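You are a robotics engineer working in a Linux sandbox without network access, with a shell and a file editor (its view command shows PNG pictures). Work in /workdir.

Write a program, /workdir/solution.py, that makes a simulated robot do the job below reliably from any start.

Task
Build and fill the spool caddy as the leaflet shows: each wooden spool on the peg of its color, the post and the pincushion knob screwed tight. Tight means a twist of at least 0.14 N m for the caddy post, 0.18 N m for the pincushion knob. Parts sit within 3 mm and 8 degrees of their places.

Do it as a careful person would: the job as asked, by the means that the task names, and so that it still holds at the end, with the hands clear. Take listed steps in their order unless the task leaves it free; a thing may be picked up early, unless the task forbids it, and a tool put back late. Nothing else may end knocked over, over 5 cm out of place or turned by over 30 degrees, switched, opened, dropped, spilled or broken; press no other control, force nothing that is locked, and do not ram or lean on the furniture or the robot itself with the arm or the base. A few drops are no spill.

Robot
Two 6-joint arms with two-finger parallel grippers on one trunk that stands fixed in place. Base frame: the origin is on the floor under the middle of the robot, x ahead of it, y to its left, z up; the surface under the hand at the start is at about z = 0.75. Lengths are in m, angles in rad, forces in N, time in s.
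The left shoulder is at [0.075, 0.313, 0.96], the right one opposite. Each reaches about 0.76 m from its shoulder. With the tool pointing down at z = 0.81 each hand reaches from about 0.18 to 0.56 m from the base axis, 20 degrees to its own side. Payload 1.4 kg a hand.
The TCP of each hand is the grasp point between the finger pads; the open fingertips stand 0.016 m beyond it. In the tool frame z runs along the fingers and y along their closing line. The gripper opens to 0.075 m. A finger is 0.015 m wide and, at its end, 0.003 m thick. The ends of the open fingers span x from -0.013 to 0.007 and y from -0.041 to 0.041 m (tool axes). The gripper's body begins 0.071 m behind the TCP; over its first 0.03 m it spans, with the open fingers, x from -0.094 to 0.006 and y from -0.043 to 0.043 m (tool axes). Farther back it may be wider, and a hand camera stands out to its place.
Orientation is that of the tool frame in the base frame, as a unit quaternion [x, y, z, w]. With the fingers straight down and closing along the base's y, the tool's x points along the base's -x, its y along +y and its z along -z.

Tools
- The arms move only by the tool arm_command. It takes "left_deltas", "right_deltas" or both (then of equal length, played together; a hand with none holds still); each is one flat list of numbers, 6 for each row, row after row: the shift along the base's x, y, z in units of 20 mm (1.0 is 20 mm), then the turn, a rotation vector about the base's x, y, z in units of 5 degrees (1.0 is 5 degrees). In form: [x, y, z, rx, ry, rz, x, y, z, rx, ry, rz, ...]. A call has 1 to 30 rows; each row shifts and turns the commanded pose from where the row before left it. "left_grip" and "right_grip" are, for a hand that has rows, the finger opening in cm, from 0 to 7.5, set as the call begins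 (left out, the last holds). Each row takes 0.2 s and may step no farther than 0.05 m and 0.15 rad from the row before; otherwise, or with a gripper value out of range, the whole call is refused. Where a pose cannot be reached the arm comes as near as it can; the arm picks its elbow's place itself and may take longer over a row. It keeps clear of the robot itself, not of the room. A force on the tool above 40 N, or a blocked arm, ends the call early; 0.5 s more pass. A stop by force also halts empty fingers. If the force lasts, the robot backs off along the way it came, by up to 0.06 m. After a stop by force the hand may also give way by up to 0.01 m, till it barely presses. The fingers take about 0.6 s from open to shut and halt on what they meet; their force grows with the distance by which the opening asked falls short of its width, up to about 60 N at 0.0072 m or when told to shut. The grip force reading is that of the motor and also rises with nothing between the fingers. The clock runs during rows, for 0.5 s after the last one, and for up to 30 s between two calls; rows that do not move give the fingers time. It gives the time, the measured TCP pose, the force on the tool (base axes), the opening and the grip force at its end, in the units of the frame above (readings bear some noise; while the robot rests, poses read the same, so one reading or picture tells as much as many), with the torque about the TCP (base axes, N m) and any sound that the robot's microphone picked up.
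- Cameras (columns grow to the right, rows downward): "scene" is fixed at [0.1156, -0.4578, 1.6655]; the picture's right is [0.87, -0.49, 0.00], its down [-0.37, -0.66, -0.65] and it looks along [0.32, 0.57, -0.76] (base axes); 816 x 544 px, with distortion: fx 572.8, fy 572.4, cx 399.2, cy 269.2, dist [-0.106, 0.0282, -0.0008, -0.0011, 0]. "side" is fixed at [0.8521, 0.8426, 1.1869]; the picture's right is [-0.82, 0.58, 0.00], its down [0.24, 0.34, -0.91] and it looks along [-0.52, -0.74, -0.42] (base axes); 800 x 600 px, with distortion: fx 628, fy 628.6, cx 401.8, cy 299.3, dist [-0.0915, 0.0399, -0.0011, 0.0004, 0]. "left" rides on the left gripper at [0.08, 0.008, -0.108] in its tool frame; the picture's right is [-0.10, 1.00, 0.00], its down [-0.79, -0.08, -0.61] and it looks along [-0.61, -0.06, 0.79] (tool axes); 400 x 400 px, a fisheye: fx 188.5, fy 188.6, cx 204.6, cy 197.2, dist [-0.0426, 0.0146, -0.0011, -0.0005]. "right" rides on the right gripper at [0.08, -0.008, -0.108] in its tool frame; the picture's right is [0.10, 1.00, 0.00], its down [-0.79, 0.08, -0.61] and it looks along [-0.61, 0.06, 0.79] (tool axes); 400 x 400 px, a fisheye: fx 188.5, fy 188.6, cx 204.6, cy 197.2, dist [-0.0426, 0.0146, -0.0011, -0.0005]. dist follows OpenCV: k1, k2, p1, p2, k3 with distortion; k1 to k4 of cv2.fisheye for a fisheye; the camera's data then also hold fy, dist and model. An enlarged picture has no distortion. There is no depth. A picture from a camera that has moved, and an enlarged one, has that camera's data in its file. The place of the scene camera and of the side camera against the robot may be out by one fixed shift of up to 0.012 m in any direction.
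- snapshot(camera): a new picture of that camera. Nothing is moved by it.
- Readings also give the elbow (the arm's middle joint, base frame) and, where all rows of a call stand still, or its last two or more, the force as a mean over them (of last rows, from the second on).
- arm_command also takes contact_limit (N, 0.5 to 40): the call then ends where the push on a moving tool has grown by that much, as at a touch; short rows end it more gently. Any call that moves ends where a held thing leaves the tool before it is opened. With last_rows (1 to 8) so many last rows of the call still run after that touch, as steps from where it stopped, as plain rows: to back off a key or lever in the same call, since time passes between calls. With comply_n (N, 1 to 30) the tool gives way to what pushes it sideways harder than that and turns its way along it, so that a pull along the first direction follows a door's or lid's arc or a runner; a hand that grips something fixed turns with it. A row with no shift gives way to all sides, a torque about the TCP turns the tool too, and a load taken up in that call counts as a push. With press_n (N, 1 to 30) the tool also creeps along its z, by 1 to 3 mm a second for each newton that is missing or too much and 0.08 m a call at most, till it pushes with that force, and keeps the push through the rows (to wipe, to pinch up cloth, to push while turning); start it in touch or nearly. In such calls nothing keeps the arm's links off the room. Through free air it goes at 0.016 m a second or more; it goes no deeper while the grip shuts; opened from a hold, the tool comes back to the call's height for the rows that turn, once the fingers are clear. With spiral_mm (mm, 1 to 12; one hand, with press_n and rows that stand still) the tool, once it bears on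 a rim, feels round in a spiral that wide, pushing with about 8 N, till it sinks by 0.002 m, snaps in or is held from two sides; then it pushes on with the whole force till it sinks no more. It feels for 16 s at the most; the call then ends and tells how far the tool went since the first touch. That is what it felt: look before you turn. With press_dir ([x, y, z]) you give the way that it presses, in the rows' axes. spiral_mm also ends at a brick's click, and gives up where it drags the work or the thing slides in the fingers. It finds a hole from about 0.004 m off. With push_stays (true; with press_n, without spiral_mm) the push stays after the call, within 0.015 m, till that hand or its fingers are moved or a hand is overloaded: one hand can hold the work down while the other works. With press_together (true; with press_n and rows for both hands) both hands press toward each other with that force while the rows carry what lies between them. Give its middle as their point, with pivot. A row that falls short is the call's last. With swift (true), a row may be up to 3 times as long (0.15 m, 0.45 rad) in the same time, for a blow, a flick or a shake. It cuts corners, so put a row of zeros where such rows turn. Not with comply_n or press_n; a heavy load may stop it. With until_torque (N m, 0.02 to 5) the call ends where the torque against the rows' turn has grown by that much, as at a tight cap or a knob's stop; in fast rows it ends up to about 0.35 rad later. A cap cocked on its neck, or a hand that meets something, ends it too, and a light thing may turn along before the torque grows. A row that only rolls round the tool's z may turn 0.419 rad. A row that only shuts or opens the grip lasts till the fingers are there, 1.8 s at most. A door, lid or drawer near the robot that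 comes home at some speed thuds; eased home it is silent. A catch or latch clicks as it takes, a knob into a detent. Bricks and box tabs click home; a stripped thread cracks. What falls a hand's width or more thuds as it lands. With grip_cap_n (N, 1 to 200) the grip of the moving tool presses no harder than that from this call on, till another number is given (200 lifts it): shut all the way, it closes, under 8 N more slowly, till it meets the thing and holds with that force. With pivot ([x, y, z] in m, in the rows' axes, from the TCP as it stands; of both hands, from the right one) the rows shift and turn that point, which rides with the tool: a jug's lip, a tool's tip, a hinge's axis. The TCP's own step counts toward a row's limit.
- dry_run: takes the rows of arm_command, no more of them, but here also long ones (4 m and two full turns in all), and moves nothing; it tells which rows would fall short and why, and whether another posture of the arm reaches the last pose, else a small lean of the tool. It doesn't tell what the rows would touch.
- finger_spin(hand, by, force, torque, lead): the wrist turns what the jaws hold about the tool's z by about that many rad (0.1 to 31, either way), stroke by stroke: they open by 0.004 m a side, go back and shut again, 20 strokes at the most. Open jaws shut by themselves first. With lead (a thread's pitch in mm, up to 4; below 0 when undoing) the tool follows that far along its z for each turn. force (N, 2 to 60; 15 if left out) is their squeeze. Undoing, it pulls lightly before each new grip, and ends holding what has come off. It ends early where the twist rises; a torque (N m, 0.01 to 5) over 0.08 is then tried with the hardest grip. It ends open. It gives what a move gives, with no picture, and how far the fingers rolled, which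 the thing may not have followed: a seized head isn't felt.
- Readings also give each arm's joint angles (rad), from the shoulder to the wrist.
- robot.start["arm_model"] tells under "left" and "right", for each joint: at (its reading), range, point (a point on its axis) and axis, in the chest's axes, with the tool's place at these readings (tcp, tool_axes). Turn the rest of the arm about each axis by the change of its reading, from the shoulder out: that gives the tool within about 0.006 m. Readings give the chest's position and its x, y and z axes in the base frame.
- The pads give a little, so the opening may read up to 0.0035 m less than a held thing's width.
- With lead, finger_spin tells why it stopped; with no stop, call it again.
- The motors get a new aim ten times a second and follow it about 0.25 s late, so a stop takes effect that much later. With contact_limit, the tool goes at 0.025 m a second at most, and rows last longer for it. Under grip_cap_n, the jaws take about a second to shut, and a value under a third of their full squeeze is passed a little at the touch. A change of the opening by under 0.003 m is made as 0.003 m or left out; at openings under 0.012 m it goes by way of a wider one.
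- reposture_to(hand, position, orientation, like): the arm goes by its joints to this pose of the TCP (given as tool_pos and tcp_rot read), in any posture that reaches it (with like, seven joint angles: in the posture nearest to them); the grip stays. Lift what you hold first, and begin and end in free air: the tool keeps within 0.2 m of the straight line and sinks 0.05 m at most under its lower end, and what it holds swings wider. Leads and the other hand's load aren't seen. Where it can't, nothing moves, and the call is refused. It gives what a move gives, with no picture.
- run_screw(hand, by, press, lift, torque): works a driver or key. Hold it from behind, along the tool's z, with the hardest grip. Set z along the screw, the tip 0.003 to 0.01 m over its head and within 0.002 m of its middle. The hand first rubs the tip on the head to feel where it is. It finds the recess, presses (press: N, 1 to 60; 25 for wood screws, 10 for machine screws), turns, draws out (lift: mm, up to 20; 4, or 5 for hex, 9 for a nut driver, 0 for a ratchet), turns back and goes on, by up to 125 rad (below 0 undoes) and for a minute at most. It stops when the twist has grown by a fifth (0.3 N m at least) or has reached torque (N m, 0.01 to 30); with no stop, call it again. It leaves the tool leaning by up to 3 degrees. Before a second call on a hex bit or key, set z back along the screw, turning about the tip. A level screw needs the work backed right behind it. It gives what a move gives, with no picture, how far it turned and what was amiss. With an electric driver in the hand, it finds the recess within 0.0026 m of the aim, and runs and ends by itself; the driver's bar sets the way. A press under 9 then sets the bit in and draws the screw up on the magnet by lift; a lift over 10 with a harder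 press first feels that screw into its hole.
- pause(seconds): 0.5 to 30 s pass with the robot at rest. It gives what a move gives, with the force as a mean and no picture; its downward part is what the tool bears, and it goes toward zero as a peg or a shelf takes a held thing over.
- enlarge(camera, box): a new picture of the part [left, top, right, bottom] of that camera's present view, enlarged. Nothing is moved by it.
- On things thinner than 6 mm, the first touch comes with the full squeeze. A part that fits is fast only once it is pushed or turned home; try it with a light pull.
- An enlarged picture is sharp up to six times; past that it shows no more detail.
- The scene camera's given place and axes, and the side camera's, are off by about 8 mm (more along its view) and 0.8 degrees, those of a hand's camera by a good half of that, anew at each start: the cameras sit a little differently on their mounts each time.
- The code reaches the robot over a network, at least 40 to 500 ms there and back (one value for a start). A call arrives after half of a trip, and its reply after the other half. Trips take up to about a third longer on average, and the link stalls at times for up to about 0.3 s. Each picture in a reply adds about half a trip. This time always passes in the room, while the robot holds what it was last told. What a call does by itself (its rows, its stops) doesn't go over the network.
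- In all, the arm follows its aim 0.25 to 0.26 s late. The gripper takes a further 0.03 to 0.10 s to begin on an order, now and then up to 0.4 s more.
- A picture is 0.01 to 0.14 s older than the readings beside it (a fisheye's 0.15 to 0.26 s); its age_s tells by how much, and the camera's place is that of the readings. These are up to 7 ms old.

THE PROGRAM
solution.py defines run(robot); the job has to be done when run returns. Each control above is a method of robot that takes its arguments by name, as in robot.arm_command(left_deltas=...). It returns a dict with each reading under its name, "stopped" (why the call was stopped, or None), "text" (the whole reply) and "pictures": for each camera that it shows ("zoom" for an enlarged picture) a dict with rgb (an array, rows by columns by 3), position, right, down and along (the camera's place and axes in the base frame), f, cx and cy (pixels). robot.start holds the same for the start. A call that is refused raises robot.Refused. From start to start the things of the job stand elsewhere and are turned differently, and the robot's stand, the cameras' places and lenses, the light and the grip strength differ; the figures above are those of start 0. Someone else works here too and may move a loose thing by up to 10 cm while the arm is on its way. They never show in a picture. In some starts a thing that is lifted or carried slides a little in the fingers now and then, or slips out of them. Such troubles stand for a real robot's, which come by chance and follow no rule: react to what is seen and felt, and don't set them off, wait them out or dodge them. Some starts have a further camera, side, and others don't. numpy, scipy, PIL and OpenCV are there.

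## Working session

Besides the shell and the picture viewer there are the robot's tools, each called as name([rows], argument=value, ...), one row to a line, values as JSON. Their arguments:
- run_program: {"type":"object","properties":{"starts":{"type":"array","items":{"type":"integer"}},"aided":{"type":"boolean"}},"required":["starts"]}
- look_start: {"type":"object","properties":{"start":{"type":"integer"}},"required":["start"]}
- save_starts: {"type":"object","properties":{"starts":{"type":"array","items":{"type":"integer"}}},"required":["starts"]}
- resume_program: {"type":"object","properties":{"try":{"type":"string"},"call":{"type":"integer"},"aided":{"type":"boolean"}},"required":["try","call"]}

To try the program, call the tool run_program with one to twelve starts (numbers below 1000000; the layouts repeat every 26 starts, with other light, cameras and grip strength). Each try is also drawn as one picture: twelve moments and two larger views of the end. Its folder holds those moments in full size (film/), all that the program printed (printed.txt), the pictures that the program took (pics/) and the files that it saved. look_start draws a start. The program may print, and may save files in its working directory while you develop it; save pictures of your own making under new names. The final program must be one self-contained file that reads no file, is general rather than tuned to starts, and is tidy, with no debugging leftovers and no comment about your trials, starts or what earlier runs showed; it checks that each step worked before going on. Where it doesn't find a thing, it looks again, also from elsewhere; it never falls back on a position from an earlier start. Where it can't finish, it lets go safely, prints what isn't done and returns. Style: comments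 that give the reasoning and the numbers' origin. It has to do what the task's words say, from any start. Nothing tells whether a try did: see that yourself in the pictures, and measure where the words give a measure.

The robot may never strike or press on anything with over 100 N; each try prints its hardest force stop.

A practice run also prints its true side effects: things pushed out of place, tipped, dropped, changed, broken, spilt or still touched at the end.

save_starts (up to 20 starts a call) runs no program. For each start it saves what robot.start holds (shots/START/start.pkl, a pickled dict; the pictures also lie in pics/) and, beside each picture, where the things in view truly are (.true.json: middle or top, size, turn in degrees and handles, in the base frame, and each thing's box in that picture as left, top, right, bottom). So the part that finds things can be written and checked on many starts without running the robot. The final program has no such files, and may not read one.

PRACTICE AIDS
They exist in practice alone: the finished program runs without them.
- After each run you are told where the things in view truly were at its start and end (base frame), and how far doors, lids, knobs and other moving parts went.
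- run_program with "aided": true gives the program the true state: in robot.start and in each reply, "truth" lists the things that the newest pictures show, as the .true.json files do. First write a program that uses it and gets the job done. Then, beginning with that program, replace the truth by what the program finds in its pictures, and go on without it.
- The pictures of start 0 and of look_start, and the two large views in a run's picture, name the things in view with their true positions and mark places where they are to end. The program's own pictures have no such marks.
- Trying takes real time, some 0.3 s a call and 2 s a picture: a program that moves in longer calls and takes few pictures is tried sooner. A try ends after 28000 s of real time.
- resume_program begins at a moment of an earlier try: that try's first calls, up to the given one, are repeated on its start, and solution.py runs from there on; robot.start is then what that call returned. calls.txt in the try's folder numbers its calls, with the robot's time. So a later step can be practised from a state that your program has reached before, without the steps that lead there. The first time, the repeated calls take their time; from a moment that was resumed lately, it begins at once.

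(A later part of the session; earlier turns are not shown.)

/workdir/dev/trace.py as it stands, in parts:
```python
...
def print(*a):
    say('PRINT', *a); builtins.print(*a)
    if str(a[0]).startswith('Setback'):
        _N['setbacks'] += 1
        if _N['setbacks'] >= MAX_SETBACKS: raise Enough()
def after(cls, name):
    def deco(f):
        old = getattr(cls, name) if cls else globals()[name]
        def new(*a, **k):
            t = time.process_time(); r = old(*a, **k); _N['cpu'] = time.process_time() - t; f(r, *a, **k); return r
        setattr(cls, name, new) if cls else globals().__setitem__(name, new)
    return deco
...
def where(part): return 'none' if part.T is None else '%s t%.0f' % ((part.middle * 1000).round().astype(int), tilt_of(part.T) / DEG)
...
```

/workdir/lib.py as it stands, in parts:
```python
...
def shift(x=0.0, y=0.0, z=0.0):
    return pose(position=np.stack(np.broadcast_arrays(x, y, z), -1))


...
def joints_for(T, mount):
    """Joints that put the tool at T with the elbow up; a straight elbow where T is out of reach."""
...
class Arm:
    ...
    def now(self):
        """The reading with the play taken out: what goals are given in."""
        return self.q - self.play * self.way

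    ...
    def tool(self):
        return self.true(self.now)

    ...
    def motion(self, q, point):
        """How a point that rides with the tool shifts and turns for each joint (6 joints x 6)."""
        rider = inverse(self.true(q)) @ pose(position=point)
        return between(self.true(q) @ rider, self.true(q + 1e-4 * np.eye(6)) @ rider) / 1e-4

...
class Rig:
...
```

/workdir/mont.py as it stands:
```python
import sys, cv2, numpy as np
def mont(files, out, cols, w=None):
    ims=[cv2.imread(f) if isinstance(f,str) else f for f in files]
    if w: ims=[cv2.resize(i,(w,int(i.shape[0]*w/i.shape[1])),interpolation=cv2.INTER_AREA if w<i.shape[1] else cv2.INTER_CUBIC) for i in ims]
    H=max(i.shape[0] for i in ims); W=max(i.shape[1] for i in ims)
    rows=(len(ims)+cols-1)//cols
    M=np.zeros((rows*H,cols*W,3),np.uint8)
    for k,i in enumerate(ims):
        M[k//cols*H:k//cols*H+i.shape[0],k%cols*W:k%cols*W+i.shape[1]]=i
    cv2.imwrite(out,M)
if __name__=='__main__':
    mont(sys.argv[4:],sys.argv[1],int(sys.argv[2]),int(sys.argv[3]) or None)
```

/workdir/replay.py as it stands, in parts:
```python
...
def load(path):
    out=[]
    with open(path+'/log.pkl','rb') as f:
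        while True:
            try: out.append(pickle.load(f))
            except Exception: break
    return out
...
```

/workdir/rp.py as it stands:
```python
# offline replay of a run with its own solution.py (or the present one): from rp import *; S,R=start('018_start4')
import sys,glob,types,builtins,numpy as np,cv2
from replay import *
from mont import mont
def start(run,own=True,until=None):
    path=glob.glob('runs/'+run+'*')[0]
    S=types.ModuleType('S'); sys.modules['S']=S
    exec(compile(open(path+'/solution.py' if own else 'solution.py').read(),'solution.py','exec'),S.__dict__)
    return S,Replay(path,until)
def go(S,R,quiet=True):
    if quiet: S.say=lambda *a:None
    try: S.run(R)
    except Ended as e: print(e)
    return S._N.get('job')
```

```bash
cd /workdir; grep -v "overview\|calib\|STATE" runs/019_start0/say.txt | sed 's/  */ /g; s/\[ /[/g' | cut -c1-150 | head -150
```

```text
[128 89] search None False cpu 15.84 post err [-2 2 0] t87; green err [-3 0 0] t0; yellow err [-2 0 0] t0; orange err [-2 -1 0] t0; red err [-2 2 0] t
[128 89] plan post [603 274 772] t88 left cost 2.23 seat pitch -30 open 53 q [-0.27 1.1 -0.45 0.71 0.48 1.88] cpu 0.51
[136 122] hover [-0.23 -1.56 -0.65] [602 273 772] t86 ok
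[137 126] down err [1.35 -0.46 2.39] F [0.1 1.2 3.4]
[140 129] held [-0.2 0.51 0.59] swing 0.6 open 24.5/15.0 sup 0.88
[143 138] held [0.47 -0.02 -0.29] swing 0.1 open 24.5/15.0 sup 0.88
[146 138] gauge [-4.73 1.54 22.47] lean [0.13 1.29 0. ] +++ sup 0.88 dheld [0.07 -0.05 -0.08]
[150 141] gauge [-2.24 0.81 14.76] lean [0.27 0.81 0. ] +++ sup 0.89 dheld [-0.01 -0.01 -0.03]
[154 144] gauge [-2.33 -0.16 15.08] lean [0.05 0.58 0. ] +++ sup 0.84 dheld [0.19 0.02 -0.11]
[158 147] gauge [-0.5 0.36 15.72] lean [0.1 -0.03 0. ] +++ sup 0.85 dheld [-0.03 0.03 0.28]
[163 150] gauge [-0.48 0.45 17.61] lean [-0.01 -0.09 0. ] ++++ sup 0.93 dheld [-0.14 0.06 -0.3 ]
[167 152] gauge [-0.43 0.37 9.59] lean [-0.1 0.15 0. ] +++ sup 0.91 dheld [-0.11 -0.26 0.04]
[174 158] inspect [-0.01 -0.07 3.33] lean [-0.12 0.03 0. ] ++++ sup dheld 
[177 168] down err [2.59 -1.91 2.62] F [0.5 0.7 3.1]
[182 180] stroke 110 3.00 caddy -0.6 off [-1.94 0.51] [-102.0, 31.0, -90.0, 55.0]
[187 193] stroke 110 3.00 caddy 0.5 off [-0.6 -1. ] [-102.0, -78.0, -90.0, 55.0]
[192 207] stroke 110 3.00 caddy -0.2 off [-1.97 -0.51] [-102.0, 172.0, -90.0, 55.0]
[197 221] stroke 110 3.00 caddy -0.0 off [-2.47 0.6 ] [-102.0, 62.0, -90.0, 55.0]
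[202 235] stroke 110 3.00 caddy 0.2 off [-2.14 0.95] [-102.0, -48.0, -90.0, 55.0]
[207 248] stroke 110 3.00 caddy -0.2 off [-2.57 1.01] [-102.0, -158.0, -90.0, 55.0]
[212 262] stroke 110 3.00 caddy -0.1 off [-2.79 1.33] [-102.0, 92.0, -90.0, 55.0]
[217 276] stroke 110 3.00 caddy 0.1 off [-2.05 0.8 ] [-102.0, -18.0, -90.0, 55.0]
[222 289] stroke 110 3.00 caddy -0.1 off [-2.3 1.15] [-102.0, -128.0, -90.0, 55.0]
[227 302] stroke 110 3.00 caddy 16.0 off [-4.4 6.76] [-118.0, 125.0, -90.0, 55.0]
[227 302] PRINT Setback: the caddy has shifted.
[246 323] down err [0.89 0.54 1.07] F [1.2 0.6 3.5]
[251 336] stroke 110 3.00 caddy 108.0 off [-1.2 1.07] [133.0, 16.0, -90.0, 55.0]
[256 339] inspect [-0.01 -0.02 0.29] lean [-0.04 0.02 0. ] ++++ sup dheld 
[256 339] plan green [505 355 779] t0 left cost 0.02 seat pitch 40 open 44 q [0.11 0.48 0.58 -0.27 0.02 -0. ] cpu 2.12
[264 346] hover [0.56 2.5 0. ] [506 357 779] t0 ok
[265 350] down err [-0.59 0.58 -1.26] F [-0.3 1.2 4.1]
[268 353] held [-0.66 0.21 0.15] swing 0.6 open 27.9/20.2 sup 0.85
[270 358] held [0.04 -0.03 -0.09] swing 0.0 open 27.9/20.2 sup 0.72
[273 358] gauge [-5.18 1.73 41.26] lean [-0.21 0.54 0. ] +++ sup 0.79 dheld [0.01 0.01 0.12]
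[277 362] gauge [-2.11 -0.17 31.68] lean [-0.12 0.48 0. ] +++ sup 0.81 dheld [-0.16 -0.04 0.27]
[281 364] gauge [-0.27 -0.62 31.99] lean [-0.18 -0.01 0. ] +++ sup 0.78 dheld [0.03 -0.02 0.01]
[285 367] gauge [-1.69 0.2 31.1 ] lean [0.17 0.27 0. ] +++ sup 0.78 dheld [-0.02 0.01 -0.06]
[289 370] gauge [-1.4 1.36 32.08] lean [0.26 -0.01 0. ] +++ sup 0.79 dheld [0.04 0.01 -0.03]
[293 373] gauge [0.7 1.1 32.42] lean [0.17 -0.36 0. ] +++ sup 0.80 dheld [-0.11 -0.02 0.07]
[297 376] gauge [0.2 0.33 32.09] lean [-0.05 0. 0. ] +++ sup 0.77 dheld [0.11 -0.03 -0.01]
[301 378] gauge [-0.29 0.53 24.73] lean [0.11 0.22 0. ] +++ sup 0.78 dheld [-0.04 0.01 -0.03]
[308 384] inspect [0.57 0.23 -0.33] lean [-0.01 -0.07 0. ] ++++ sup dheld 
[308 384] plan yellow [515 300 779] t0 left cost 0.05 seat pitch 40 open 44 q [-0. 0.5 0.55 -0.26 -0.03 0.04] cpu 2.23
[315 392] hover [0.4 2.19 0. ] [515 302 779] t0 ok
[316 396] down err [-0.06 0.07 0.87] F [0.6 1.6 4.4]
[319 399] held [-0.79 0.07 1.25] swing 1.1 open 28.1/20.2 sup 0.53
[321 404] held [0.48 0.02 -0.72] swing 1.2 open 28.1/20.2 sup 0.74
[324 404] gauge [-1.96 2.11 42.39] lean [0.05 1.08 0. ] +++ sup 0.75 dheld [-0.14 -0.02 0.21]
[328 407] gauge [-1.25 -0.86 32.27] lean [-0.45 0.72 0. ] +++ sup 0.78 dheld [-0.06 -0.01 0.04]
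[332 409] gauge [-0.94 0.92 32.35] lean [0.16 0.49 0. ] +++ sup 0.75 dheld [0.35 0.02 -0.43]
[336 412] gauge [-1.16 -0.03 31.63] lean [0.07 -0.14 0. ] +++ sup 0.76 dheld [-0.32 -0.02 0.43]
[340 415] gauge [-1.58 0.13 31.63] lean [-0.08 0.27 0. ] +++ sup 0.75 dheld [0.09 -0.05 -0.03]
[344 418] gauge [0.17 0.1 33.12] lean [-0.23 0.02 0. ] +++ sup 0.74 dheld [0.14 0.04 -0.2 ]
[348 421] gauge [0.24 0.59 24.29] lean [0.04 0.04 0. ] +++ sup 0.75 dheld [-0.18 -0. 0.16]
[355 427] inspect [-0.09 0.6 -0.32] lean [-0.01 -0.03 0. ] ++++ sup dheld 
[355 427] plan orange [369 265 770] t0 left cost 0.15 seat pitch 35 open 44 q [-0.15 0.15 1.09 -0.35 0.06 -0.08] cpu 2.75
[359 434] hover [1.51 0.85 0. ] [371 266 770] t0 ok
[360 438] down err [-0.5 -0.03 -0.18] F [1. 1.4 4.7]
[363 440] held [-0.09 -0.11 -0.63] swing 0.1 open 29.0/20.2 sup 0.76
[365 444] held [0.07 0.04 -0.19] swing 0.0 open 28.8/20.2 sup 0.83
[368 444] gauge [0.43 -0.44 44.54] lean [-0.01 -0.42 0. ] +++ sup 0.77 dheld [0.02 -0.06 0.16]
[372 447] gauge [-0.24 -0.31 32.91] lean [0.01 -0.11 0. ] +++ sup 0.77 dheld [-0.11 -0.01 0.09]
[376 450] gauge [-0.73 0.06 23.97] lean [0.09 0.75 0. ] +++ sup 0.77 dheld [0.12 0.04 -0.02]
[383 455] inspect [-0.55 -0.18 -0.35] lean [-0. -0.05 0. ] ++++ sup dheld 
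[383 455] plan red [688 363 770] t0 left cost 0.18 seat pitch 40 open 44 q [0.09 1.11 -0.56 0.24 0.03 -0.02] cpu 0.73
[386 462] hover [-2.72 -0.09 0. ] [685 363 770] t0 ok
[387 464] down err [0.78 -0.04 2.39] F [-0.8 1. 3.1]
[390 467] held [-2.85 0.14 3.47] swing 0.5 open 28.8/20.2 sup 0.87
[392 472] held [0.01 -0.05 0.16] swing 0.2 open 28.8/20.2 sup 0.79
[394 472] gauge [-3.09 1.77 41.55] lean [-0.04 0.07 0. ] ++ sup 0.80 dheld [-0.1 -0.04 0.39]
[398 475] gauge [-2.43 -0.27 31.19] lean [-1.33 -0.07 0. ] +++ sup 0.75 dheld [0.2 -0. -0.04]
[401 478] gauge [0.77 -0.54 32.9 ] lean [0.88 -0.21 0. ] ++ sup 0.77 dheld [-0.59 -0.11 0.24]
[405 480] gauge [-2.22 -0.32 30.49] lean [0.11 0.77 0. ] +++ sup 0.79 dheld [0.4 0.12 -0.34]
[408 483] gauge [1.09 0.88 33.6 ] lean [0.38 -0.3 0. ] ++ sup 0.81 dheld [0.14 -0.07 -0.2 ]
[411 486] gauge [0.73 0.33 33.13] lean [0.13 -0.38 0. ] ++ sup 0.82 dheld [-0.33 0. 0.42]
[415 488] gauge [-0.68 -0.12 22.35] lean [-0.15 0.28 0. ] +++ sup 0.85 dheld [0.16 0.04 -0.13]
[422 494] inspect [0.46 -0.06 -0.3 ] lean [-0.07 -0.06 0. ] ++++ sup dheld 
[422 494] plan white [460 318 779] t0 left cost 0.38 seat pitch 25 open 44 q [0.03 0.45 0.49 0.11 0.03 -0.08] cpu 2.42
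[425 501] hover [0.37 -0.02 0. ] [461 318 779] t0 ok
[426 504] down err [0.84 0.33 0.22] F [0.3 1.2 4.2]
[429 507] held [-0.66 -0.08 0.04] swing 0.5 open 28.4/20.2 sup 0.88
[431 511] held [0.01 -0.04 -0.04] swing 0.1 open 28.4/20.2 sup 0.83
[433 511] gauge [-1.4 0.22 45.48] lean [-0.1 -0.23 0. ] ++ sup 0.81 dheld [0.04 -0.1 0.29]
[436 514] gauge [-5.19 -2.37 29.78] lean [-0.35 1.07 0. ] ++ sup 0.70 dheld [-0.06 0.12 0.02]
[439 517] gauge [1.65 0.37 31.95] lean [-0.01 -0.39 0. ] ++ sup 0.78 dheld [0.01 -0.11 0.03]
[442 520] gauge [-0.21 0.11 32.42] lean [0.37 0.03 0. ] ++ sup 0.75 dheld [0.05 0.05 -0.01]
[445 522] gauge [0.48 -0.19 25.28] lean [0.15 -0.12 0. ] ++ sup 0.80 dheld [-0.03 -0.07 -0.01]
[451 528] inspect [0.27 0.08 -0.27] lean [-0.08 -0.08 0. ] +++ sup dheld 
[451 528] plan purple [475 441 765] t90 left cost 1.21 seat pitch -25 open 44 q [0.58 1.12 -0.51 1.1 -0.4 -0.98] cpu 2.12
[455 538] hover [-1.55 1.24 0.06] [473 442 765] t89 ok
[456 542] down err [4.19 2.42 2.45] F [-0.2 0.8 2.7]
[459 544] held [1.03 -0.06 -0.5 ] swing 0.5 open 28.8/20.2 sup 0.92
[462 556] held [-0.07 -0.01 0.1 ] swing 0.1 open 28.8/20.2 sup 0.80
[464 556] gauge [0.1 3.66 45.09] lean [-0.47 0.48 0. ] ++ sup 0.84 dheld [0.17 -0.01 -0.03]
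[467 558] gauge [-2.4 -0.27 33.01] lean [-0.1 0.33 0. ] ++ sup 0.85 dheld [-0.13 -0.1 0.08]
[470 561] gauge [-1.03 -0.77 32.53] lean [-1.57 1.02 0. ] ++ sup 0.84 dheld [0.63 0.34 -0.43]
[473 564] gauge [-0.07 1.34 32.63] lean [0.52 -0.09 0. ] ++ sup 0.84 dheld [-0.24 -0.25 0.13]
[476 566] gauge [0.11 1.16 32.97] lean [0.53 -0.65 0. ] ++ sup 0.86 dheld [-0.34 -0.13 0.25]
[479 569] gauge [-1.26 1.1 30.58] lean [0.58 -0.29 0. ] ++ sup 0.85 dheld [-0.11 0.01 0.15]
[482 571] gauge [-1.85 2.98 30.53] lean [0.43 0.4 0. ] ++ sup 0.84 dheld [0.17 0.13 -0.22]
[483 574] PRINT Setback: the purple spool cannot be lined up with its peg.
[488 576] held [-0.17 -0.03 0.13] swing 0.3 open 28.8/20.2 sup 0.81
[490 586] down err [0.13 0.92 0.21] F [1.2 1. 5. ]
[503 594] plan purple [510 270 779] t0 left cost 0.48 seat pitch 25 open 44 q [-0.06 0.6 0.24 0.21 -0.08 0.15] cpu 2.35
[505 606] hover [-1.59 0.98 0. ] [508 271 779] t0 ok
[506 609] down err [1.42 0.04 0.77] F [0.4 0.8 3.1]
[509 612] held [0.3 -0.22 0.11] swing 0.5 open 28.6/20.2 sup 0.88
[511 617] held [-0.02 -0. -0.01] swing 0.1 open 28.6/20.2 sup 0.82
[513 617] gauge [-2.35 -2.33 40.5 ] lean [0.08 0.49 0. ] ++ sup 0.82 dheld [0.07 -0.09 0.31]
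[516 620] gauge [1.25 0.41 36.41] lean [0.63 -0.22 0. ] ++ sup 0.83 dheld [-0.14 0. 0.12]
[519 623] gauge [0.59 -0.6 33.3 ] lean [0.22 -0.05 0. ] ++ sup 0.80 dheld [0.04 -0.02 0.01]
[522 625] gauge [-3.05 1.06 29.57] lean [0.46 0.68 0. ] ++ sup 0.80 dheld [0.08 0.01 -0.11]
[525 628] gauge [-0.35 -0.72 32.82] lean [-0.09 -0.3 0. ] ++ sup 0.83 dheld [-0.02 -0.03 0.05]
[528 630] gauge [-0.22 0.51 22.88] lean [0.27 0.17 0. ] ++ sup 0.78 dheld [0.08 0.05 -0.18]
[535 636] inspect [0.12 0.55 -0.28] lean [0.13 -0.1 0. ] ++++ sup dheld 
[535 636] plan blue [626 464 770] t0 left cost 0.04 seat pitch 40 open 44 q [0.27 0.93 -0.2 0.07 0.03 -0.01] cpu 0.86
[537 643] hover [1.06 -0.47 0. ] [627 464 770] t0 ok
[538 646] down err [3.57 0.65 2.3 ] F [-0.1 0.9 4.4]
[541 649] held [0.39 -0.19 -0.24] swing 0.6 open 28.1/20.2 sup 0.86
[544 657] held [0.07 0.05 -0.07] swing 0.1 open 28.1/20.2 sup 0.79
[547 657] gauge [-1.85 3.19 41.57] lean [-0.14 0.06 0. ] +++ sup 0.82 dheld [-0.18 -0.08 0.41]
[551 660] gauge [-2.49 -4.37 30.01] lean [-0.44 0.44 0. ] +++ sup 0.85 dheld [-0.04 -0.05 -0.03]
[555 662] gauge [-0.43 1.04 31.59] lean [0.22 -0.09 0. ] +++ sup 0.85 dheld [-0.01 0.03 0.03]
[559 665] gauge [-2.1 -0.95 29.76] lean [-0.27 0.35 0. ] +++ sup 0.84 dheld [-0.11 -0.04 0.04]
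[563 668] gauge [1.4 0.97 34.2 ] lean [0.29 -0.37 0. ] +++ sup 0.87 dheld [0.08 0.05 0.01]
[567 670] gauge [0.55 0.26 33.01] lean [-0.03 -0.04 0. ] +++ sup 0.86 dheld [-0.2 -0.03 0.26]
[571 672] gauge [-0.19 0.56 24.9 ] lean [0.18 -0.05 0. ] +++ sup 0.87 dheld [0.37 0.05 -0.45]
[578 678] inspect [-0.23 0.47 -0.29] lean [-0.09 -0.18 0. ] ++++ sup dheld 
[578 678] plan tier [493 -103 769] t0 right cost 0.21 seat pitch 40 open 41 q [0.47 0.64 0.38 -0.11 -0.2 0.34] cpu 0.81
[586 691] GONE bobbin [415 -302 770] t0
[625 691] search None False cpu 4.67 tier err [5 0 0] t0; knob err [11 0 0] t0; bobbin err [6 -2 0] t0; bobbin err [4 -2 0] t0; bobbin err [4 -1 0] t0
[625 691] hover [2.93 0.79 0. ] [496 -102 769] t0 ok
[626 704] down err [-0.34 -0.15 0.84] F [0.3 0.8 3.2]
[629 707] held [0.81 0.01 -2.58] swing 0.1 open 26.5/17.7 sup 0.86
[631 712] held [0.02 0. -0.05] swing 0.0 open 26.5/17.7 sup 0.88
[633 712] gauge [-0.46 -0.22 41.1 ] lean [-0.25 0.16 -0.2 ] ++ sup 0.90 dheld [0. -0.16 0.21]
[636 715] gauge [-2.11 0.59 29.48] lean [0.19 1.21 0.01] ++ sup 0.93 dheld [-0.01 0.03 -0.04]
[639 717] gauge [-1.71 -0.45 29.51] lean [-0.08 1.09 -0.08] ++ sup 0.91 dheld [-0. -0.22 0.05]
[642 720] gauge [1.48 -0.65 30.78] lean [-0.07 0.3 0.03] ++ sup 0.91 dheld [-0.01 0.12 -0.07]
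[645 722] gauge [-0.27 -0.2 32.14] lean [0.07 0.48 0.03] ++ sup 0.91 dheld [0.01 0. 0.05]
[648 724] gauge [1.27 -0.52 28.82] lean [-0.01 0.17 0.04] ++ sup 0.91 dheld [0.05 0.03 -0.05]
[651 726] gauge [0.11 -0.17 38.87] lean [0.16 0.62 0.22] ++ sup 0.89 dheld [0.02 0.2 0.15]
[654 729] gauge [0.31 0.4 37.5 ] lean [0.39 0.49 0.08] ++ sup 0.89 dheld [-0.02 -0.15 -0.03]
[657 731] gauge [2.87 -0.99 37.05] lean [0.05 0.25 -0.05] ++ sup 0.89 dheld [-0.45 0.41 1.51]
[660 734] gauge [-2.18 0.23 31.6 ] lean [0.25 0.82 -0.14] ++ sup 0.91 dheld [0.43 -0.63 -1.58]
[663 736] gauge [-0.55 -0.72 32.08] lean [-0.07 0.47 0.12] ++ sup 0.91 dheld [0.02 0.2 -0.03]
[666 739] gauge [-0.99 1.14 30.81] lean [0.43 0.46 0.3 ] ++ sup 0.89 dheld [-0.02 0.02 0.06]
[669 741] gauge [0.17 -1.18 36.62] lean [-0.17 -0.19 0.08] ++ sup 0.88 dheld [0.01 0.03 0.06]
[670 744] PRINT Setback: the upper tier cannot be lined up with its peg.
[674 746] held [-0.02 0.13 -0.28] swing 0.2 open 26.5/17.7 sup 0.83
```

```bash
cd /workdir && export OMP_NUM_THREADS=1; cat > t20.py <<'E'
from rp import *
import pickle
run=sys.argv[1]
S,R=start(run)
rec=[]
oa=S.Rig.arrive
def arrive(s,arm,q,before=(),led=np.ones(6),grip=None):
    lag=arm.lag.copy(); q0=arm.q.copy(); g0=arm.goal.copy(); n=R.n
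    oa(s,arm,q,before,led,grip)
    rec.append(dict(k='arrive',n=n,arm=arm.name,q0=q0,g0=g0,goal=q.copy(),led=led.copy(),lag=lag,q=arm.q.copy(),now=arm.now.copy(),way=arm.way.copy(),cmd=S.joints_for(arm.told,arm.mount),small=not len(before),J=arm.motion(q,(arm.tool@S.shift(z=0.02))[:3,3])))
S.Rig.arrive=arrive
@S.after(S.Job,'measure')
def _(r,s,step):
    arm=step.grasp.arm
    rec.append(dict(k='measure',n=R.n,move=r[0].copy(),foot=r[1].copy(),q=arm.q.copy(),now=arm.now.copy(),J=arm.motion(arm.now,r[1]),part=step.part.kind.name,arm=arm.name))
go(S,R)
pickle.dump(rec,open('v/rec_%s.pkl'%run,'wb'))
E
(python3 t20.py 019_start0 >/dev/null &  python3 t20.py 019_start9 >/dev/null; wait); cat > t21.py <<'E'
import pickle,numpy as np,sys
np.set_printoptions(precision=1,suppress=True,linewidth=200)
for run in sys.argv[1:]:
    rec=pickle.load(open('v/rec_%s.pkl'%run,'rb'))
    A=[];B=[];E=[];L=[]
    for a,b,c in zip(rec,rec[1:],rec[2:]):
        if a['k']=='measure' and b['k']=='arrive' and b['small'] and c['k']=='measure':
            e=(c['now']-b['goal']); A.append(e@c['J'][:,:3]*1000); E.append(e*1000); L.append((c['q']-b['q'])*1000)
            pred=(c['now']-a['now'])@c['J']; got=a['move']-c['move']; B.append((got-pred)[:3]*1000)
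    print(run,len(A),'servo err mm',np.sqrt((np.array(A)**2).mean(0)),'joint',np.sqrt((np.array(E)**2).mean(0)),'mean',np.mean(E,0),'unexplained',np.sqrt((np.array(B)**2).mean(0)).round(2),'late',np.sqrt((np.array(L)**2).mean(0)))
    for b in [b for b in rec if b['k']=='arrive'][30:62]: print(b['n'],'s' if b['small'] else 'L','cmd-read',(b['cmd']-b['q'])*1000,'lag',np.where(b['way']>0,b['lag'][1],b['lag'][0])*1000,'dq',(b['goal']-b['g0'])*1000 if b['small'] else '')
    break
E
python3 t21.py 019_start0; python3 t21.py 019_start9 | head -1
```

```text
019_start0 55 servo err mm [1.7 1.  1.9] joint [2.7 4.5 8.2 7.5 4.5 3.1] mean [-2.3  0.8 -1.2  2.2  2.4 -1.8] unexplained [0.3 0.4 0.3] late [1.  3.1 6.2 3.8 3.1 2.3]
264 L cmd-read [-15.5  20.1  21.8 -25.8  11.1 -19.7] lag [-15.9  24.1  16.8 -17.4  17.1 -23.8] dq 
268 L cmd-read [-17.5  24.9  14.3 -28.1  17.1 -20.9] lag [-15.6  21.7  19.8 -22.5  13.5 -21.4] dq 
273 s cmd-read [-16.4  26.1  13.7 -29.2  16.4 -19.2] lag [-16.7  23.6  16.5 -25.8  15.6 -21.1] dq [ -4.8  30.2   7.6 -35.5   4.2  -2.2]
277 s cmd-read [-15.3  24.7  12.8 -24.7  16.4 -21.9] lag [-16.5  25.1  14.8 -27.9  16.1 -20. ] dq [ 0.  -0.9  1.  -2.9  3.8 -2.3]
281 s cmd-read [-14.   23.9  10.8 -26.6  20.1 -19.1] lag [-16.5  24.9  13.6 -26.   16.3 -21.1] dq [ 0.  -0.7  1.9 -1.5  8.6 -0. ]
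285 s cmd-read [-13.2  27.    5.9 -22.3  13.8 -21.1] lag [-16.5  24.3  11.9 -26.3  18.6 -19.9] dq [ 0.   0.2 -0.   0.1 -0.  -8.9]
289 s cmd-read [-13.2  25.7   7.4 -18.   10.8 -18.9] lag [-16.5  25.9   8.3 -23.9  15.7 -20.6] dq [ 0.   0.   1.4 -2.1  1.4 -2.6]
293 s cmd-read [-12.3  23.6   8.3 -17.8  12.  -20.3] lag [-16.5  25.8   7.7 -20.4  12.7 -19.6] dq [ 0.  -0.1 -2.3  3.2  3.2 -2.2]
308 L cmd-read [-13.7  18.9  19.6 -20.8  12.3 -17.2] lag [-16.5  24.5   8.1 -18.8  12.3 -20. ] dq 
315 L cmd-read [-17.3  23.6  16.2 -24.2  19.  -20. ] lag [-14.8  21.1  15.  -20.   12.3 -18.3] dq 
319 L cmd-read [-16.6  23.2  13.3 -21.2  12.9 -18.6] lag [-16.3  22.6  15.7 -22.5  16.3 -19.3] dq 
324 s cmd-read [-15.6  22.2  13.  -21.1  16.5 -17.7] lag [-16.5  23.   14.2 -21.8  14.3 -18.9] dq [  0.   22.2  26.8 -59.4  -8.6   9.8]
328 s cmd-read [-15.2  21.7  16.7 -25.5  13.3 -22.1] lag [-16.5  22.5  13.5 -21.4  15.6 -18.2] dq [  0.   -2.2   9.6 -14.3   1.4   6.4]
332 s cmd-read [-14.7  23.6  10.7 -21.2  17.2 -19.8] lag [-16.5  22.1  15.4 -23.8  14.2 -20.5] dq [  0.   -0.8   5.9 -11.9   1.2   3.5]
336 s cmd-read [-13.7  22.4  14.5 -29.5  16.6 -17. ] lag [-16.5  23.   12.6 -22.2  16.  -20.1] dq [ 0.  -0.  -1.6  4.1  4.8 -7.7]
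340 s cmd-read [-13.5  23.1  16.  -27.1  16.5 -16.1] lag [-16.5  22.6  13.7 -26.6  16.4 -18.3] dq [ 0.   0.3 -2.2  3.2  1.4 -1.5]
355 L cmd-read [-22.8  17.4  16.1 -17.9  23.3 -27.6] lag [-16.5  22.9  15.1 -26.9  16.4 -17. ] dq 
359 L cmd-read [-19.5  19.9  15.5 -23.5  19.2 -21. ] lag [-20.3  19.6  15.7 -21.5  20.5 -23.4] dq 
363 L cmd-read [-15.2  22.6  16.9 -23.   14.  -19. ] lag [-19.8  19.8  15.6 -22.7  19.7 -21.9] dq 
368 s cmd-read [-12.   24.5  12.2 -16.6  17.  -17.6] lag [-17.   21.5  16.4 -22.8  16.3 -20.2] dq [  0.   22.8  11.9 -29.3  10.8  -7.9]
383 L cmd-read [ -8.7  21.4  19.1 -22.4  13.9 -14.9] lag [-17.   23.3  13.9 -19.1  16.7 -18.6] dq 
386 L cmd-read [-10.5  20.6  30.8 -34.8   9.9 -16. ] lag [-12.1  22.1  17.  -21.1  15.  -16.4] dq 
390 L cmd-read [-12.7  26.   10.6 -21.4   7.7 -14.3] lag [-11.1  21.2  24.2 -28.3  12.  -16.2] dq 
394 s cmd-read [-12.9  28.    6.7 -18.8   8.5 -15.6] lag [-12.   24.1  17.  -24.1   9.4 -15.1] dq [  0.   21.7  11.9 -29.7 -11.4  13.3]
398 s cmd-read [-12.8  27.5  12.2 -21.9  14.2 -18.7] lag [-12.   26.5  10.8 -20.9   8.9 -15.4] dq [  0.    1.1  -1.1   0.5 -11.3  40.3]
401 s cmd-read [-13.   23.1  14.7 -30.8  13.4 -16.8] lag [-12.   27.1  11.7 -21.5  12.1 -17.4] dq [  0.   -0.3  -2.8   4.4  11.2 -28.6]
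405 s cmd-read [-12.2  27.1   8.1 -13.9  12.6 -19. ] lag [-12.   24.7  13.5 -27.1  12.9 -17. ] dq [ 0.  -0.2  1.9 -3.3  3.9 -9.8]
408 s cmd-read [-10.9  28.4   9.4 -16.6   9.6 -16. ] lag [-12.   26.2  10.3 -19.9  12.7 -18.2] dq [ 0.  -1.3  6.5 -9.2  2.2 -6.6]
422 L cmd-read [-14.9  20.6  19.1 -17.3  13.  -18.8] lag [-12.   27.5   9.8 -17.9  10.9 -16.9] dq 
425 L cmd-read [-14.2  18.4  26.2 -28.7  10.4 -14.4] lag [-13.8  23.3  15.4 -17.6  12.1 -18. ] dq 
429 L cmd-read [-13.7  29.1  13.3 -18.5  11.8 -17.7] lag [-14.   20.4  21.9 -24.3  11.1 -15.8] dq 
433 s cmd-read [-11.9  25.1  11.9 -33.8  17.4 -15.8] lag [-13.8  25.6  16.7 -20.8  11.5 -17. ] dq [  0.   16.7  12.  -27.1  -2.6   5.4]
019_start9 46 servo err mm [1.6 1.3 2. ] joint [2.6 4.5 8.7 8.4 4.6 3.7] mean [-2.   0.9  1.9 -0.3 -0.7  2.3] unexplained [0.3 0.3 0.3] late [0.8 2.9 7.6 5.1 1.4 2.5]
```

```bash
cd /workdir && cat > t22.py <<'E'
import pickle,numpy as np,sys
np.set_printoptions(precision=0,suppress=True,linewidth=200)
rec=pickle.load(open('v/rec_%s.pkl'%sys.argv[1],'rb'))
k=0
for b,c in zip(rec,rec[1:]):
    if b['k']=='arrive' and c['k']=='measure' and b['small'] and b['n']>260:
        k+=1
        if k>22: break
        print(b['n'],'cmd-read',(b['cmd']-b['q'])*1000,'late',(b['cmd']-c['q'])*1000, 'mm',(c['q']-b['q'])@c['J'][:,:3]*1000)
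E
python3 t22.py 019_start0; python3 - <<'E'
import sys; sys.path.insert(0,'/workdir')
from replay import *
L=load('/workdir/runs/019_start0')
for n in range(281,287):
    name,k,r=L[n]
    if name=='arm_command': print(n,len(k['left_deltas'])//6,r['clock'],r['left_tool_pos'],r['left_tcp_rot'],r['left_joint angles'], r['text'][:100])
    else: p=r['pictures']['zoom']; print(n,k['camera'],r.get('clock'),p['position'],p['along'],p.get('age_s'),[k for k in r])
E
```

```text
273 cmd-read [-16.  26.  14. -29.  16. -19.] late [-16.  26.  15. -31.  13. -16.] mm [0. 0. 0.]
277 cmd-read [-15.  25.  13. -25.  16. -22.] late [-13.  26.  11. -25.  10. -19.] mm [-0.  0.  0.]
281 cmd-read [-14.  24.  11. -27.  20. -19.] late [-13.  25.  10. -28.  17. -16.] mm [-0.  0.  0.]
285 cmd-read [-13.  27.   6. -22.  14. -21.] late [-13.  28.   5. -23.  11. -17.] mm [-0.  1. -0.]
289 cmd-read [-13.  26.   7. -18.  11. -19.] late [-12.  26.   7. -19.   6. -17.] mm [-0.  0.  0.]
293 cmd-read [-12.  24.   8. -18.  12. -20.] late [-12.  25.   7. -19.  10. -20.] mm [-0.  1.  0.]
324 cmd-read [-16.  22.  13. -21.  17. -18.] late [-16.  24.  12. -23.  15. -16.] mm [-1.  0.  0.]
328 cmd-read [-15.  22.  17. -25.  13. -22.] late [-14.  23.  12. -21.  10. -20.] mm [-0.  0. -0.]
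332 cmd-read [-15.  24.  11. -21.  17. -20.] late [-13.  24.   9. -22.  11. -16.] mm [-0.  0. -0.]
336 cmd-read [-14.  22.  14. -29.  17. -17.] late [-13.  24.  12. -29.  14. -16.] mm [-0.  0.  0.]
340 cmd-read [-14.  23.  16. -27.  16. -16.] late [-13.  25.  13. -26.  14. -13.] mm [-0.  0.  0.]
368 cmd-read [-12.  24.  12. -17.  17. -18.] late [-11.  25.  11. -16.  14. -15.] mm [-0.  0. -0.]
394 cmd-read [-13.  28.   7. -19.   8. -16.] late [-13.  28.   6. -18.   7. -15.] mm [-0.  0. -0.]
398 cmd-read [-13.  28.  12. -22.  14. -19.] late [-12.  28.  12. -23.  10. -16.] mm [-0.  0.  0.]
401 cmd-read [-13.  23.  15. -31.  13. -17.] late [-12.  25.  13. -30.  10. -14.] mm [-0.  0.  0.]
405 cmd-read [-12.  27.   8. -14.  13. -19.] late [-11.  28.   7. -14.   9. -16.] mm [-0.  0. -0.]
408 cmd-read [-11.  28.   9. -17.  10. -16.] late [-11.  29.   9. -18.   7. -14.] mm [-0.  0.  0.]
433 cmd-read [-12.  25.  12. -34.  17. -16.] late [-12.  26.  10. -33.  16. -14.] mm [-0.  0.  0.]
436 cmd-read [-13.  28.   5. -12.  13. -17.] late [-12.  27.   7. -15.  11. -14.] mm [-0. -0.  0.]
439 cmd-read [-11.  25.  12. -24.  13. -23.] late [-10.  26.  10. -23.   9. -19.] mm [-0. -0.  0.]
464 cmd-read [-12.  27.   6. -13.  13. -21.] late [-11.  28.   6. -18.  10. -18.] mm [-1.  0. -0.]
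467 cmd-read [-12.  28.   9. -21.  24. -19.] late [-11.  28.   9. -24.  19. -16.] mm [-0.  0. -0.]
281 7 367.1 [0.4482, 0.0698, 0.8485] [0.228, 0.897, -0.098, 0.365] [0.539, 0.37, 0.0, 2.101, -0.106, 1.59, 0.033] clock: 367.1
left_tool_pos: [0.4482, 0.0698, 0.8485]
left_tcp_rot: [0.228, 0.897, -0.098, 0.365]
lef
282 left None [0.3357 0.1403 0.8691] [ 0.8386 -0.5267 -0.1386] 0.216 ['stopped', 'text', '2.89 times; it has an f, cx and cy of its own', 'truth', 'pictures']
283 right None [ 0.1667 -0.4616  1.0983] [ 0.7906  0.4528 -0.4122] 0.218 ['stopped', 'text', '4.37 times; it has an f, cx and cy of its own', 'truth', 'pictures']
284 side None [0.8521 0.8426 1.1869] [-0.5238 -0.7437 -0.4154] 0.025 ['stopped', 'text', '4.93 times; it has an f, cx and cy of its own', 'truth', 'pictures']
285 7 369.9 [0.4488, 0.0704, 0.8496] [0.224, 0.897, -0.096, 0.368] [0.539, 0.368, 0.0, 2.105, -0.11, 1.599, 0.04] clock: 369.9
left_tool_pos: [0.4488, 0.0704, 0.8496]
left_tcp_rot: [0.224, 0.897, -0.096, 0.368]
lef
286 left None [0.3353 0.14   0.8693] [ 0.8447 -0.518  -0.1342] 0.216 ['stopped', 'text', '2.90 times; it has an f, cx and cy of its own', 'truth', 'pictures']
```

```bash
cd /workdir && ls dev exp runs | tr '\n' ' '; for f in dev/x*.py; do echo "$f: $(grep -m2 '#\|say(' $f | cut -c1-150 | tr '\n' ' ')"; done; cat > t23.py <<'E'
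import pickle,numpy as np,sys
np.set_printoptions(precision=1,suppress=True,linewidth=200)
for run in sys.argv[1:]:
  rec=pickle.load(open('v/rec_%s.pkl'%run,'rb'))
  for arm in 'left','right':
    D=np.array([(b['cmd']-c['q'])*1000 for b,c in zip(rec,rec[1:]) if b['k']=='arrive' and c['k']=='measure' and b['small'] and b['arm']==arm])
    if len(D): print(run,arm,len(D),np.median(D,0),D.std(0)); print(np.corrcoef(D.T)[1:4,1:4].round(2).tolist())
    if arm=='right' and len(D): print(D[:8].round())
E
python3 t23.py 019_start0 019_start9
```

```text
dev: log.py opt.py trace.py x1.py x2.py x3.py x3lib.py x4.py x5.py x6.py x7.py  exp: arm.py common.py e1.py e2.py e3.py e4.py kin.py vis.py  runs: 001_start0 004_start0 005_start0 005_start4 005_start6 006_start0 007_start4 008_start0 008_start4 009_start0 009_start4 010_start4 011_start4 012_start4 013_start4 014_start1 014_start12 014_start14 014_start15 014_start2 014_start3 014_start5 014_start7 014_start8 014_start9 015_start4 016_start4 017_start4 018_start4 019_start0 019_start3 019_start4 019_start9 dev/x1.py:     say('scene base', fit.T[:3, 3] * 1000, yaw_of(fit.T) / DEG, fit.support)     say('base', base[:3, 3] * 1000, yaw_of(base) / DEG, robot.truth.get('caddy base', {}).get('centre')) 
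dev/x2.py:     say('q', arm.solve(T0), arm.margin(arm.solve(T0)))         say(tag, 'read-goal', loc @ between(T, arm.tool)[:3] * 1000, 'seen-goal', loc @ between(T, true)[:3] * 1000, 'q', (arm.now - arm.goal) * 1000, 
dev/x3.py:             r = rig.call('arm_command', left_deltas=[0.0] * 12, press_n=4, spiral_mm=4, press_dir=[0, 0, -1]); say(r['stopped'], '|', r['text'].split(         say(mode, 'took', robot.clock - t0, 'F', arm.force) 
dev/x3lib.py:     say(tag, 'hover err', err(arm, shift(z=0.05) @ tool), 'part moved', d * 1000, 'sup', f.support, 'tilt', tilt_of(f.T) / DEG)     q = arm.solve(up); rig.move(arm, np.r_[arm.sweep(q + LEAD_IN), np.linspace(q + LEAD_IN, q, 4), arm.line(tool, 0.05, up)]); say(tag, 'grasp err', e 
dev/x4.py:     f = max(fits, key=lambda f: f.support); say('post', f.support, f.T[:3, 3] * 1000, f.T[:3, 2]); cv2.imwrite('post.png', draw(v, [(POST, f.T)]))     say([(arm.solve(T), p) for T, p in opts]) 
dev/x5.py:             if q is None: say('no stand', p); continue 
dev/x6.py:     held, world, off, seen = gauge(rig, arm, POST, held, base, tip, 'in2', (), ()); say('F', arm.force)             if extra(r).strip(): say('   ', extra(r)) 
dev/x7.py:     say(yaw())         say('F', F, 'dq', (arm.q - q0) * 1000, 'force', r['left_mean force'], r['left_moment'], 'err', err(arm, T), extra(r)) 
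019_start0 left 39 [-11.6  26.    9.8 -22.6  10.4 -15.9] [2.2 3.4 3.5 5.3 3.6 2.5]
[[1.0, -0.44, 0.28], [-0.44, 1.0, -0.37], [0.28, -0.37, 1.0]]
019_start0 right 16 [ -2.   13.5  21.4 -35.    9.9 -10.1] [0.8 3.  7.6 5.1 2.5 1.5]
[[1.0, -0.58, 0.64], [-0.58, 1.0, -0.84], [0.64, -0.84, 1.0]]
[[ -3.  15.  17. -35.   7. -11.]
 [ -2.  16.  11. -34.  11.  -7.]
 [ -2.  15.   7. -24.  12. -10.]
 [ -2.  13.  12. -31.  11.  -9.]
 [ -1.  15.  24. -37.   6. -10.]
 [ -1.  11.  33. -40.  14. -12.]
 [ -1.  11.  24. -35.   8. -10.]
 [ -0.  14.  17. -33.  13. -10.]]
019_start9 left 40 [-10.1  20.9   9.6 -13.9  19.7 -10.7] [ 2.   8.5 10.5  9.3  6.   2.6]
[[1.0, -0.87, 0.69], [-0.87, 1.0, -0.8], [0.69, -0.8, 1.0]]
019_start9 right 6 [ -5.9  19.6  15.6 -24.   14.7 -13.5] [0.8 4.9 4.2 7.2 1.9 2.2]
[[1.0, -0.49, -0.03], [-0.49, 1.0, -0.23], [-0.03, -0.23, 1.0]]
[[ -6.  12.  19. -15.  15. -14.]
 [ -6.  24.  16. -17.  18. -10.]
 [ -6.  17.  25. -35.  15. -15.]
 [ -6.  26.  15. -22.  15. -11.]
 [ -5.  22.  12. -31.  17. -13.]
 [ -4.  16.  15. -26.  12. -15.]]
```

```bash
cd /workdir && cat > t22.py <<'E'
import pickle,numpy as np,sys
np.set_printoptions(precision=0,suppress=True,linewidth=200)
rec=pickle.load(open('v/rec_%s.pkl'%sys.argv[1],'rb'))
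for b,c in zip(rec,rec[1:]):
    if b['k']=='arrive' and c['k']=='measure' and b['small'] and int(sys.argv[2])<b['n']<int(sys.argv[3]):
        print(b['n'],c['part'][:3],b['goal'][1:4].round(2).tolist(),(b['cmd']-b['q'])[1:4]*1000,'late',(b['cmd']-c['q'])[1:4]*1000,'aim',np.where(b['way']>0,b['lag'][1],b['lag'][0])[1:4]*1000,'off',(-c['move'][:3]*1000).round(1).tolist())
E
python3 t22.py 019_start9 400 745; grep -n "plan\|Setback\|GONE\|NONE" runs/019_start9/say.txt | sed 's/  */ /g; s/\[ /[/g' | cut -c1-150
```

```text
420 ora [1.15, -0.86, 0.6] [22. -4.  1.] late [ 12.  19. -15.] aim [28.  1. -3.] off [-0.4, -1.2, 28.0]
425 ora [1.14, -0.85, 0.59] [31.  0. -6.] late [ 24.  16. -17.] aim [25. -2. -1.] off [1.6, -0.3, 36.2]
430 ora [1.14, -0.83, 0.58] [ 25.   6. -22.] late [ 17.  25. -35.] aim [28. -1. -4.] off [-2.2, -1.9, 31.5]
435 ora [1.14, -0.83, 0.58] [ 33.  -2. -11.] late [ 26.  15. -22.] aim [ 27.   4. -11.] off [0.5, -0.0, 35.0]
440 ora [1.13, -0.82, 0.57] [ 25.   4. -26.] late [ 22.  12. -31.] aim [ 31.   0. -11.] off [-2.0, -2.9, 29.7]
445 ora [1.13, -0.83, 0.57] [ 21.   2. -18.] late [ 16.  15. -26.] aim [ 27.   3. -18.] off [-0.9, -0.0, 28.5]
516 ora [0.35, 0.66, -0.29] [14.  7. -6.] late [14.  5. -6.] aim [15. 14. -8.] off [-3.3, 1.4, 29.8]
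521 ora [0.35, 0.68, -0.32] [ 17.  12. -16.] late [ 17.  11. -17.] aim [14. 10. -7.] off [-1.9, -0.6, 32.3]
526 ora [0.35, 0.68, -0.32] [20.  8. -9.] late [ 20.   6. -10.] aim [ 16.  11. -12.] off [-1.0, -0.4, 32.6]
531 ora [0.35, 0.68, -0.33] [19.  8. -8.] late [19.  4. -4.] aim [ 18.   9. -10.] off [-0.5, -0.6, 32.3]
536 ora [0.35, 0.68, -0.33] [ 16.  10. -11.] late [16.  8. -9.] aim [18.  9. -9.] off [-0.7, 1.1, 30.7]
541 ora [0.35, 0.68, -0.32] [18.  8. -8.] late [18.  6. -6.] aim [ 17.   9. -10.] off [-0.3, -0.6, 32.5]
573 red [0.52, 0.31, 0.02] [ 23.  14. -17.] late [ 25.   8. -10.] aim [ 21.  15. -12.] off [-2.2, -2.3, 32.2]
578 red [0.52, 0.31, 0.01] [21.  5. -3.] late [22.  2. -3.] aim [ 22.  15. -15.] off [-2.1, -0.8, 29.8]
583 red [0.52, 0.31, 0.01] [20. 10. -4.] late [20.  8. -4.] aim [21.  9. -8.] off [-0.1, -0.1, 31.9]
613 whi [0.71, -0.02, 0.18] [ 24.   9. -13.] late [ 25.   5. -12.] aim [ 21.  16. -15.] off [-3.5, -1.4, 31.7]
618 whi [0.71, 0.0, 0.16] [ 24.  16. -18.] late [ 27.  10. -14.] aim [ 23.  12. -14.] off [0.4, 0.3, 33.7]
623 whi [0.7, 0.01, 0.15] [ 27.   9. -16.] late [ 27.   5. -15.] aim [ 24.  14. -16.] off [-2.3, 0.6, 31.3]
628 whi [0.7, 0.01, 0.14] [ 20.  16. -16.] late [ 22.   9. -11.] aim [ 26.  11. -16.] off [-0.2, 0.2, 29.9]
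633 whi [0.7, 0.02, 0.13] [ 19.  21. -24.] late [ 19.  17. -23.] aim [ 22.  14. -16.] off [-0.7, -0.1, 31.2]
648 whi [0.69, 0.02, 0.13] [ 21.  14. -11.] late [ 22.  10. -10.] aim [ 20.  18. -21.] off [-1.0, 0.2, 32.4]
653 whi [0.69, 0.03, 0.12] [ 20.  20. -18.] late [ 21.  14. -14.] aim [ 21.  16. -15.] off [-0.8, 0.9, 32.1]
668 whi [0.7, 0.01, 0.13] [ 19.  24. -24.] late [ 21.  16. -19.] aim [ 20.  18. -17.] off [0.2, 0.2, 32.0]
673 whi [0.7, 0.02, 0.13] [ 19.  16. -19.] late [ 21.  11. -14.] aim [ 19.  22. -21.] off [-1.3, -0.1, 30.2]
678 whi [0.7, 0.02, 0.13] [ 23.  17. -19.] late [ 24.  12. -13.] aim [ 19.  18. -20.] off [0.5, -1.3, 33.5]
683 whi [0.7, 0.02, 0.13] [ 19.  14. -18.] late [ 21.   9. -15.] aim [ 21.  17. -19.] off [-0.9, -0.4, 29.5]
688 whi [0.7, 0.02, 0.13] [ 21.  19. -17.] late [ 24.  13. -13.] aim [ 20.  16. -18.] off [1.8, 0.3, 33.7]
693 whi [0.7, 0.02, 0.12] [ 19.  18. -15.] late [ 22.  11. -10.] aim [ 21.  18. -18.] off [0.4, -0.6, 31.5]
722 pur [1.0, -0.46, 0.5] [  4.  45. -38.] late [  6.  37. -36.] aim [ 12.  33. -37.] off [1.0, -0.2, 30.7]
726 pur [1.0, -0.47, 0.51] [  1.  41. -38.] late [  4.  32. -33.] aim [  8.  40. -38.] off [-3.3, -3.4, 29.8]
730 pur [1.0, -0.47, 0.51] [ -3.  43. -36.] late [ -0.  38. -35.] aim [  3.  41. -38.] off [-0.1, 1.3, 28.2]
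733 pur [0.99, -0.46, 0.51] [ -4.  48. -36.] late [ -3.  44. -34.] aim [ -0.  42. -37.] off [1.0, 0.5, 31.2]
737 pur [0.99, -0.46, 0.51] [ -7.  44. -33.] late [ -4.  37. -32.] aim [ -3.  46. -36.] off [-2.5, -1.3, 29.6]
741 pur [0.99, -0.46, 0.5] [ -7.  36. -31.] late [ -5.  29. -28.] aim [ -5.  44. -34.] off [-3.9, -1.5, 29.6]
7:[148 104] plan post [570 310 773] t91 left cost 0.67 stage [0.28 0.28] t90 pitch 10 open 44 q [0.02 1.11 -0.68 0.97 0.1 -0.61] cpu 6.60
13:[164 227] plan post [330 270 765] t90 left cost 0.53 seat pitch -30 open 44 q [-0.12 0.93 -0.01 1.16 -0. -0. ] cpu 0.76
39:[278 459] plan green [457 440 779] t0 left cost 0.03 seat pitch 40 open 44 q [0.33 0.44 0.68 -0.26 0.02 -0.01] cpu 2.16
52:[326 516] plan yellow [517 379 779] t0 left cost 0.01 seat pitch 40 open 44 q [0.17 0.55 0.47 -0.18 0.01 -0. ] cpu 2.16
55:[335 534] PRINT Setback: the yellow spool is not to be seen in the hand.
58:[358 557] plan yellow [555 315 779] t0 left cost 0.35 seat pitch 35 open 44 q [0.06 0.68 0.19 0.08 -0.13 0.19] cpu 1.83
71:[405 623] plan orange [298 155 770] t0 right cost 0.07 seat pitch 40 open 44 q [1.09 0.72 0.21 -0.06 -0.05 0.06] cpu 3.60
83:[451 690] PRINT Setback: the orange spool cannot be lined up with its peg.
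86:[473 714] plan orange [375 135 770] t0 left cost 0.24 seat pitch 40 open 44 q [-0.48 0.3 0.97 -0.41 -0.04 0.03] cpu 3.02
89:[480 737] PRINT Setback: the orange spool is not to be seen in the hand.
91:[502 759] plan orange [510 315 779] t0 left cost 0.43 seat pitch 45 open 44 q [0.04 0.5 0.64 -0.37 -0.03 0.03] cpu 1.85
106:[558 827] plan red [644 493 770] t0 left cost 0.09 seat pitch 40 open 44 q [0.31 1.07 -0.46 0.24 0.03 -0.02] cpu 0.61
118:[600 875] plan white [457 380 779] t0 left cost 0.16 seat pitch 40 open 44 q [0.2 0.39 0.75 -0.29 -0.01 0.02] cpu 2.13
144:[710 984] plan purple [454 509 765] t90 left cost 1.72 seat pitch -35 open 44 q [0.16 0.84 0.18 0.44 0.61 1.73] cpu 1.74
156:[746 1038] PRINT Setback: the purple spool cannot be lined up with its peg.
```

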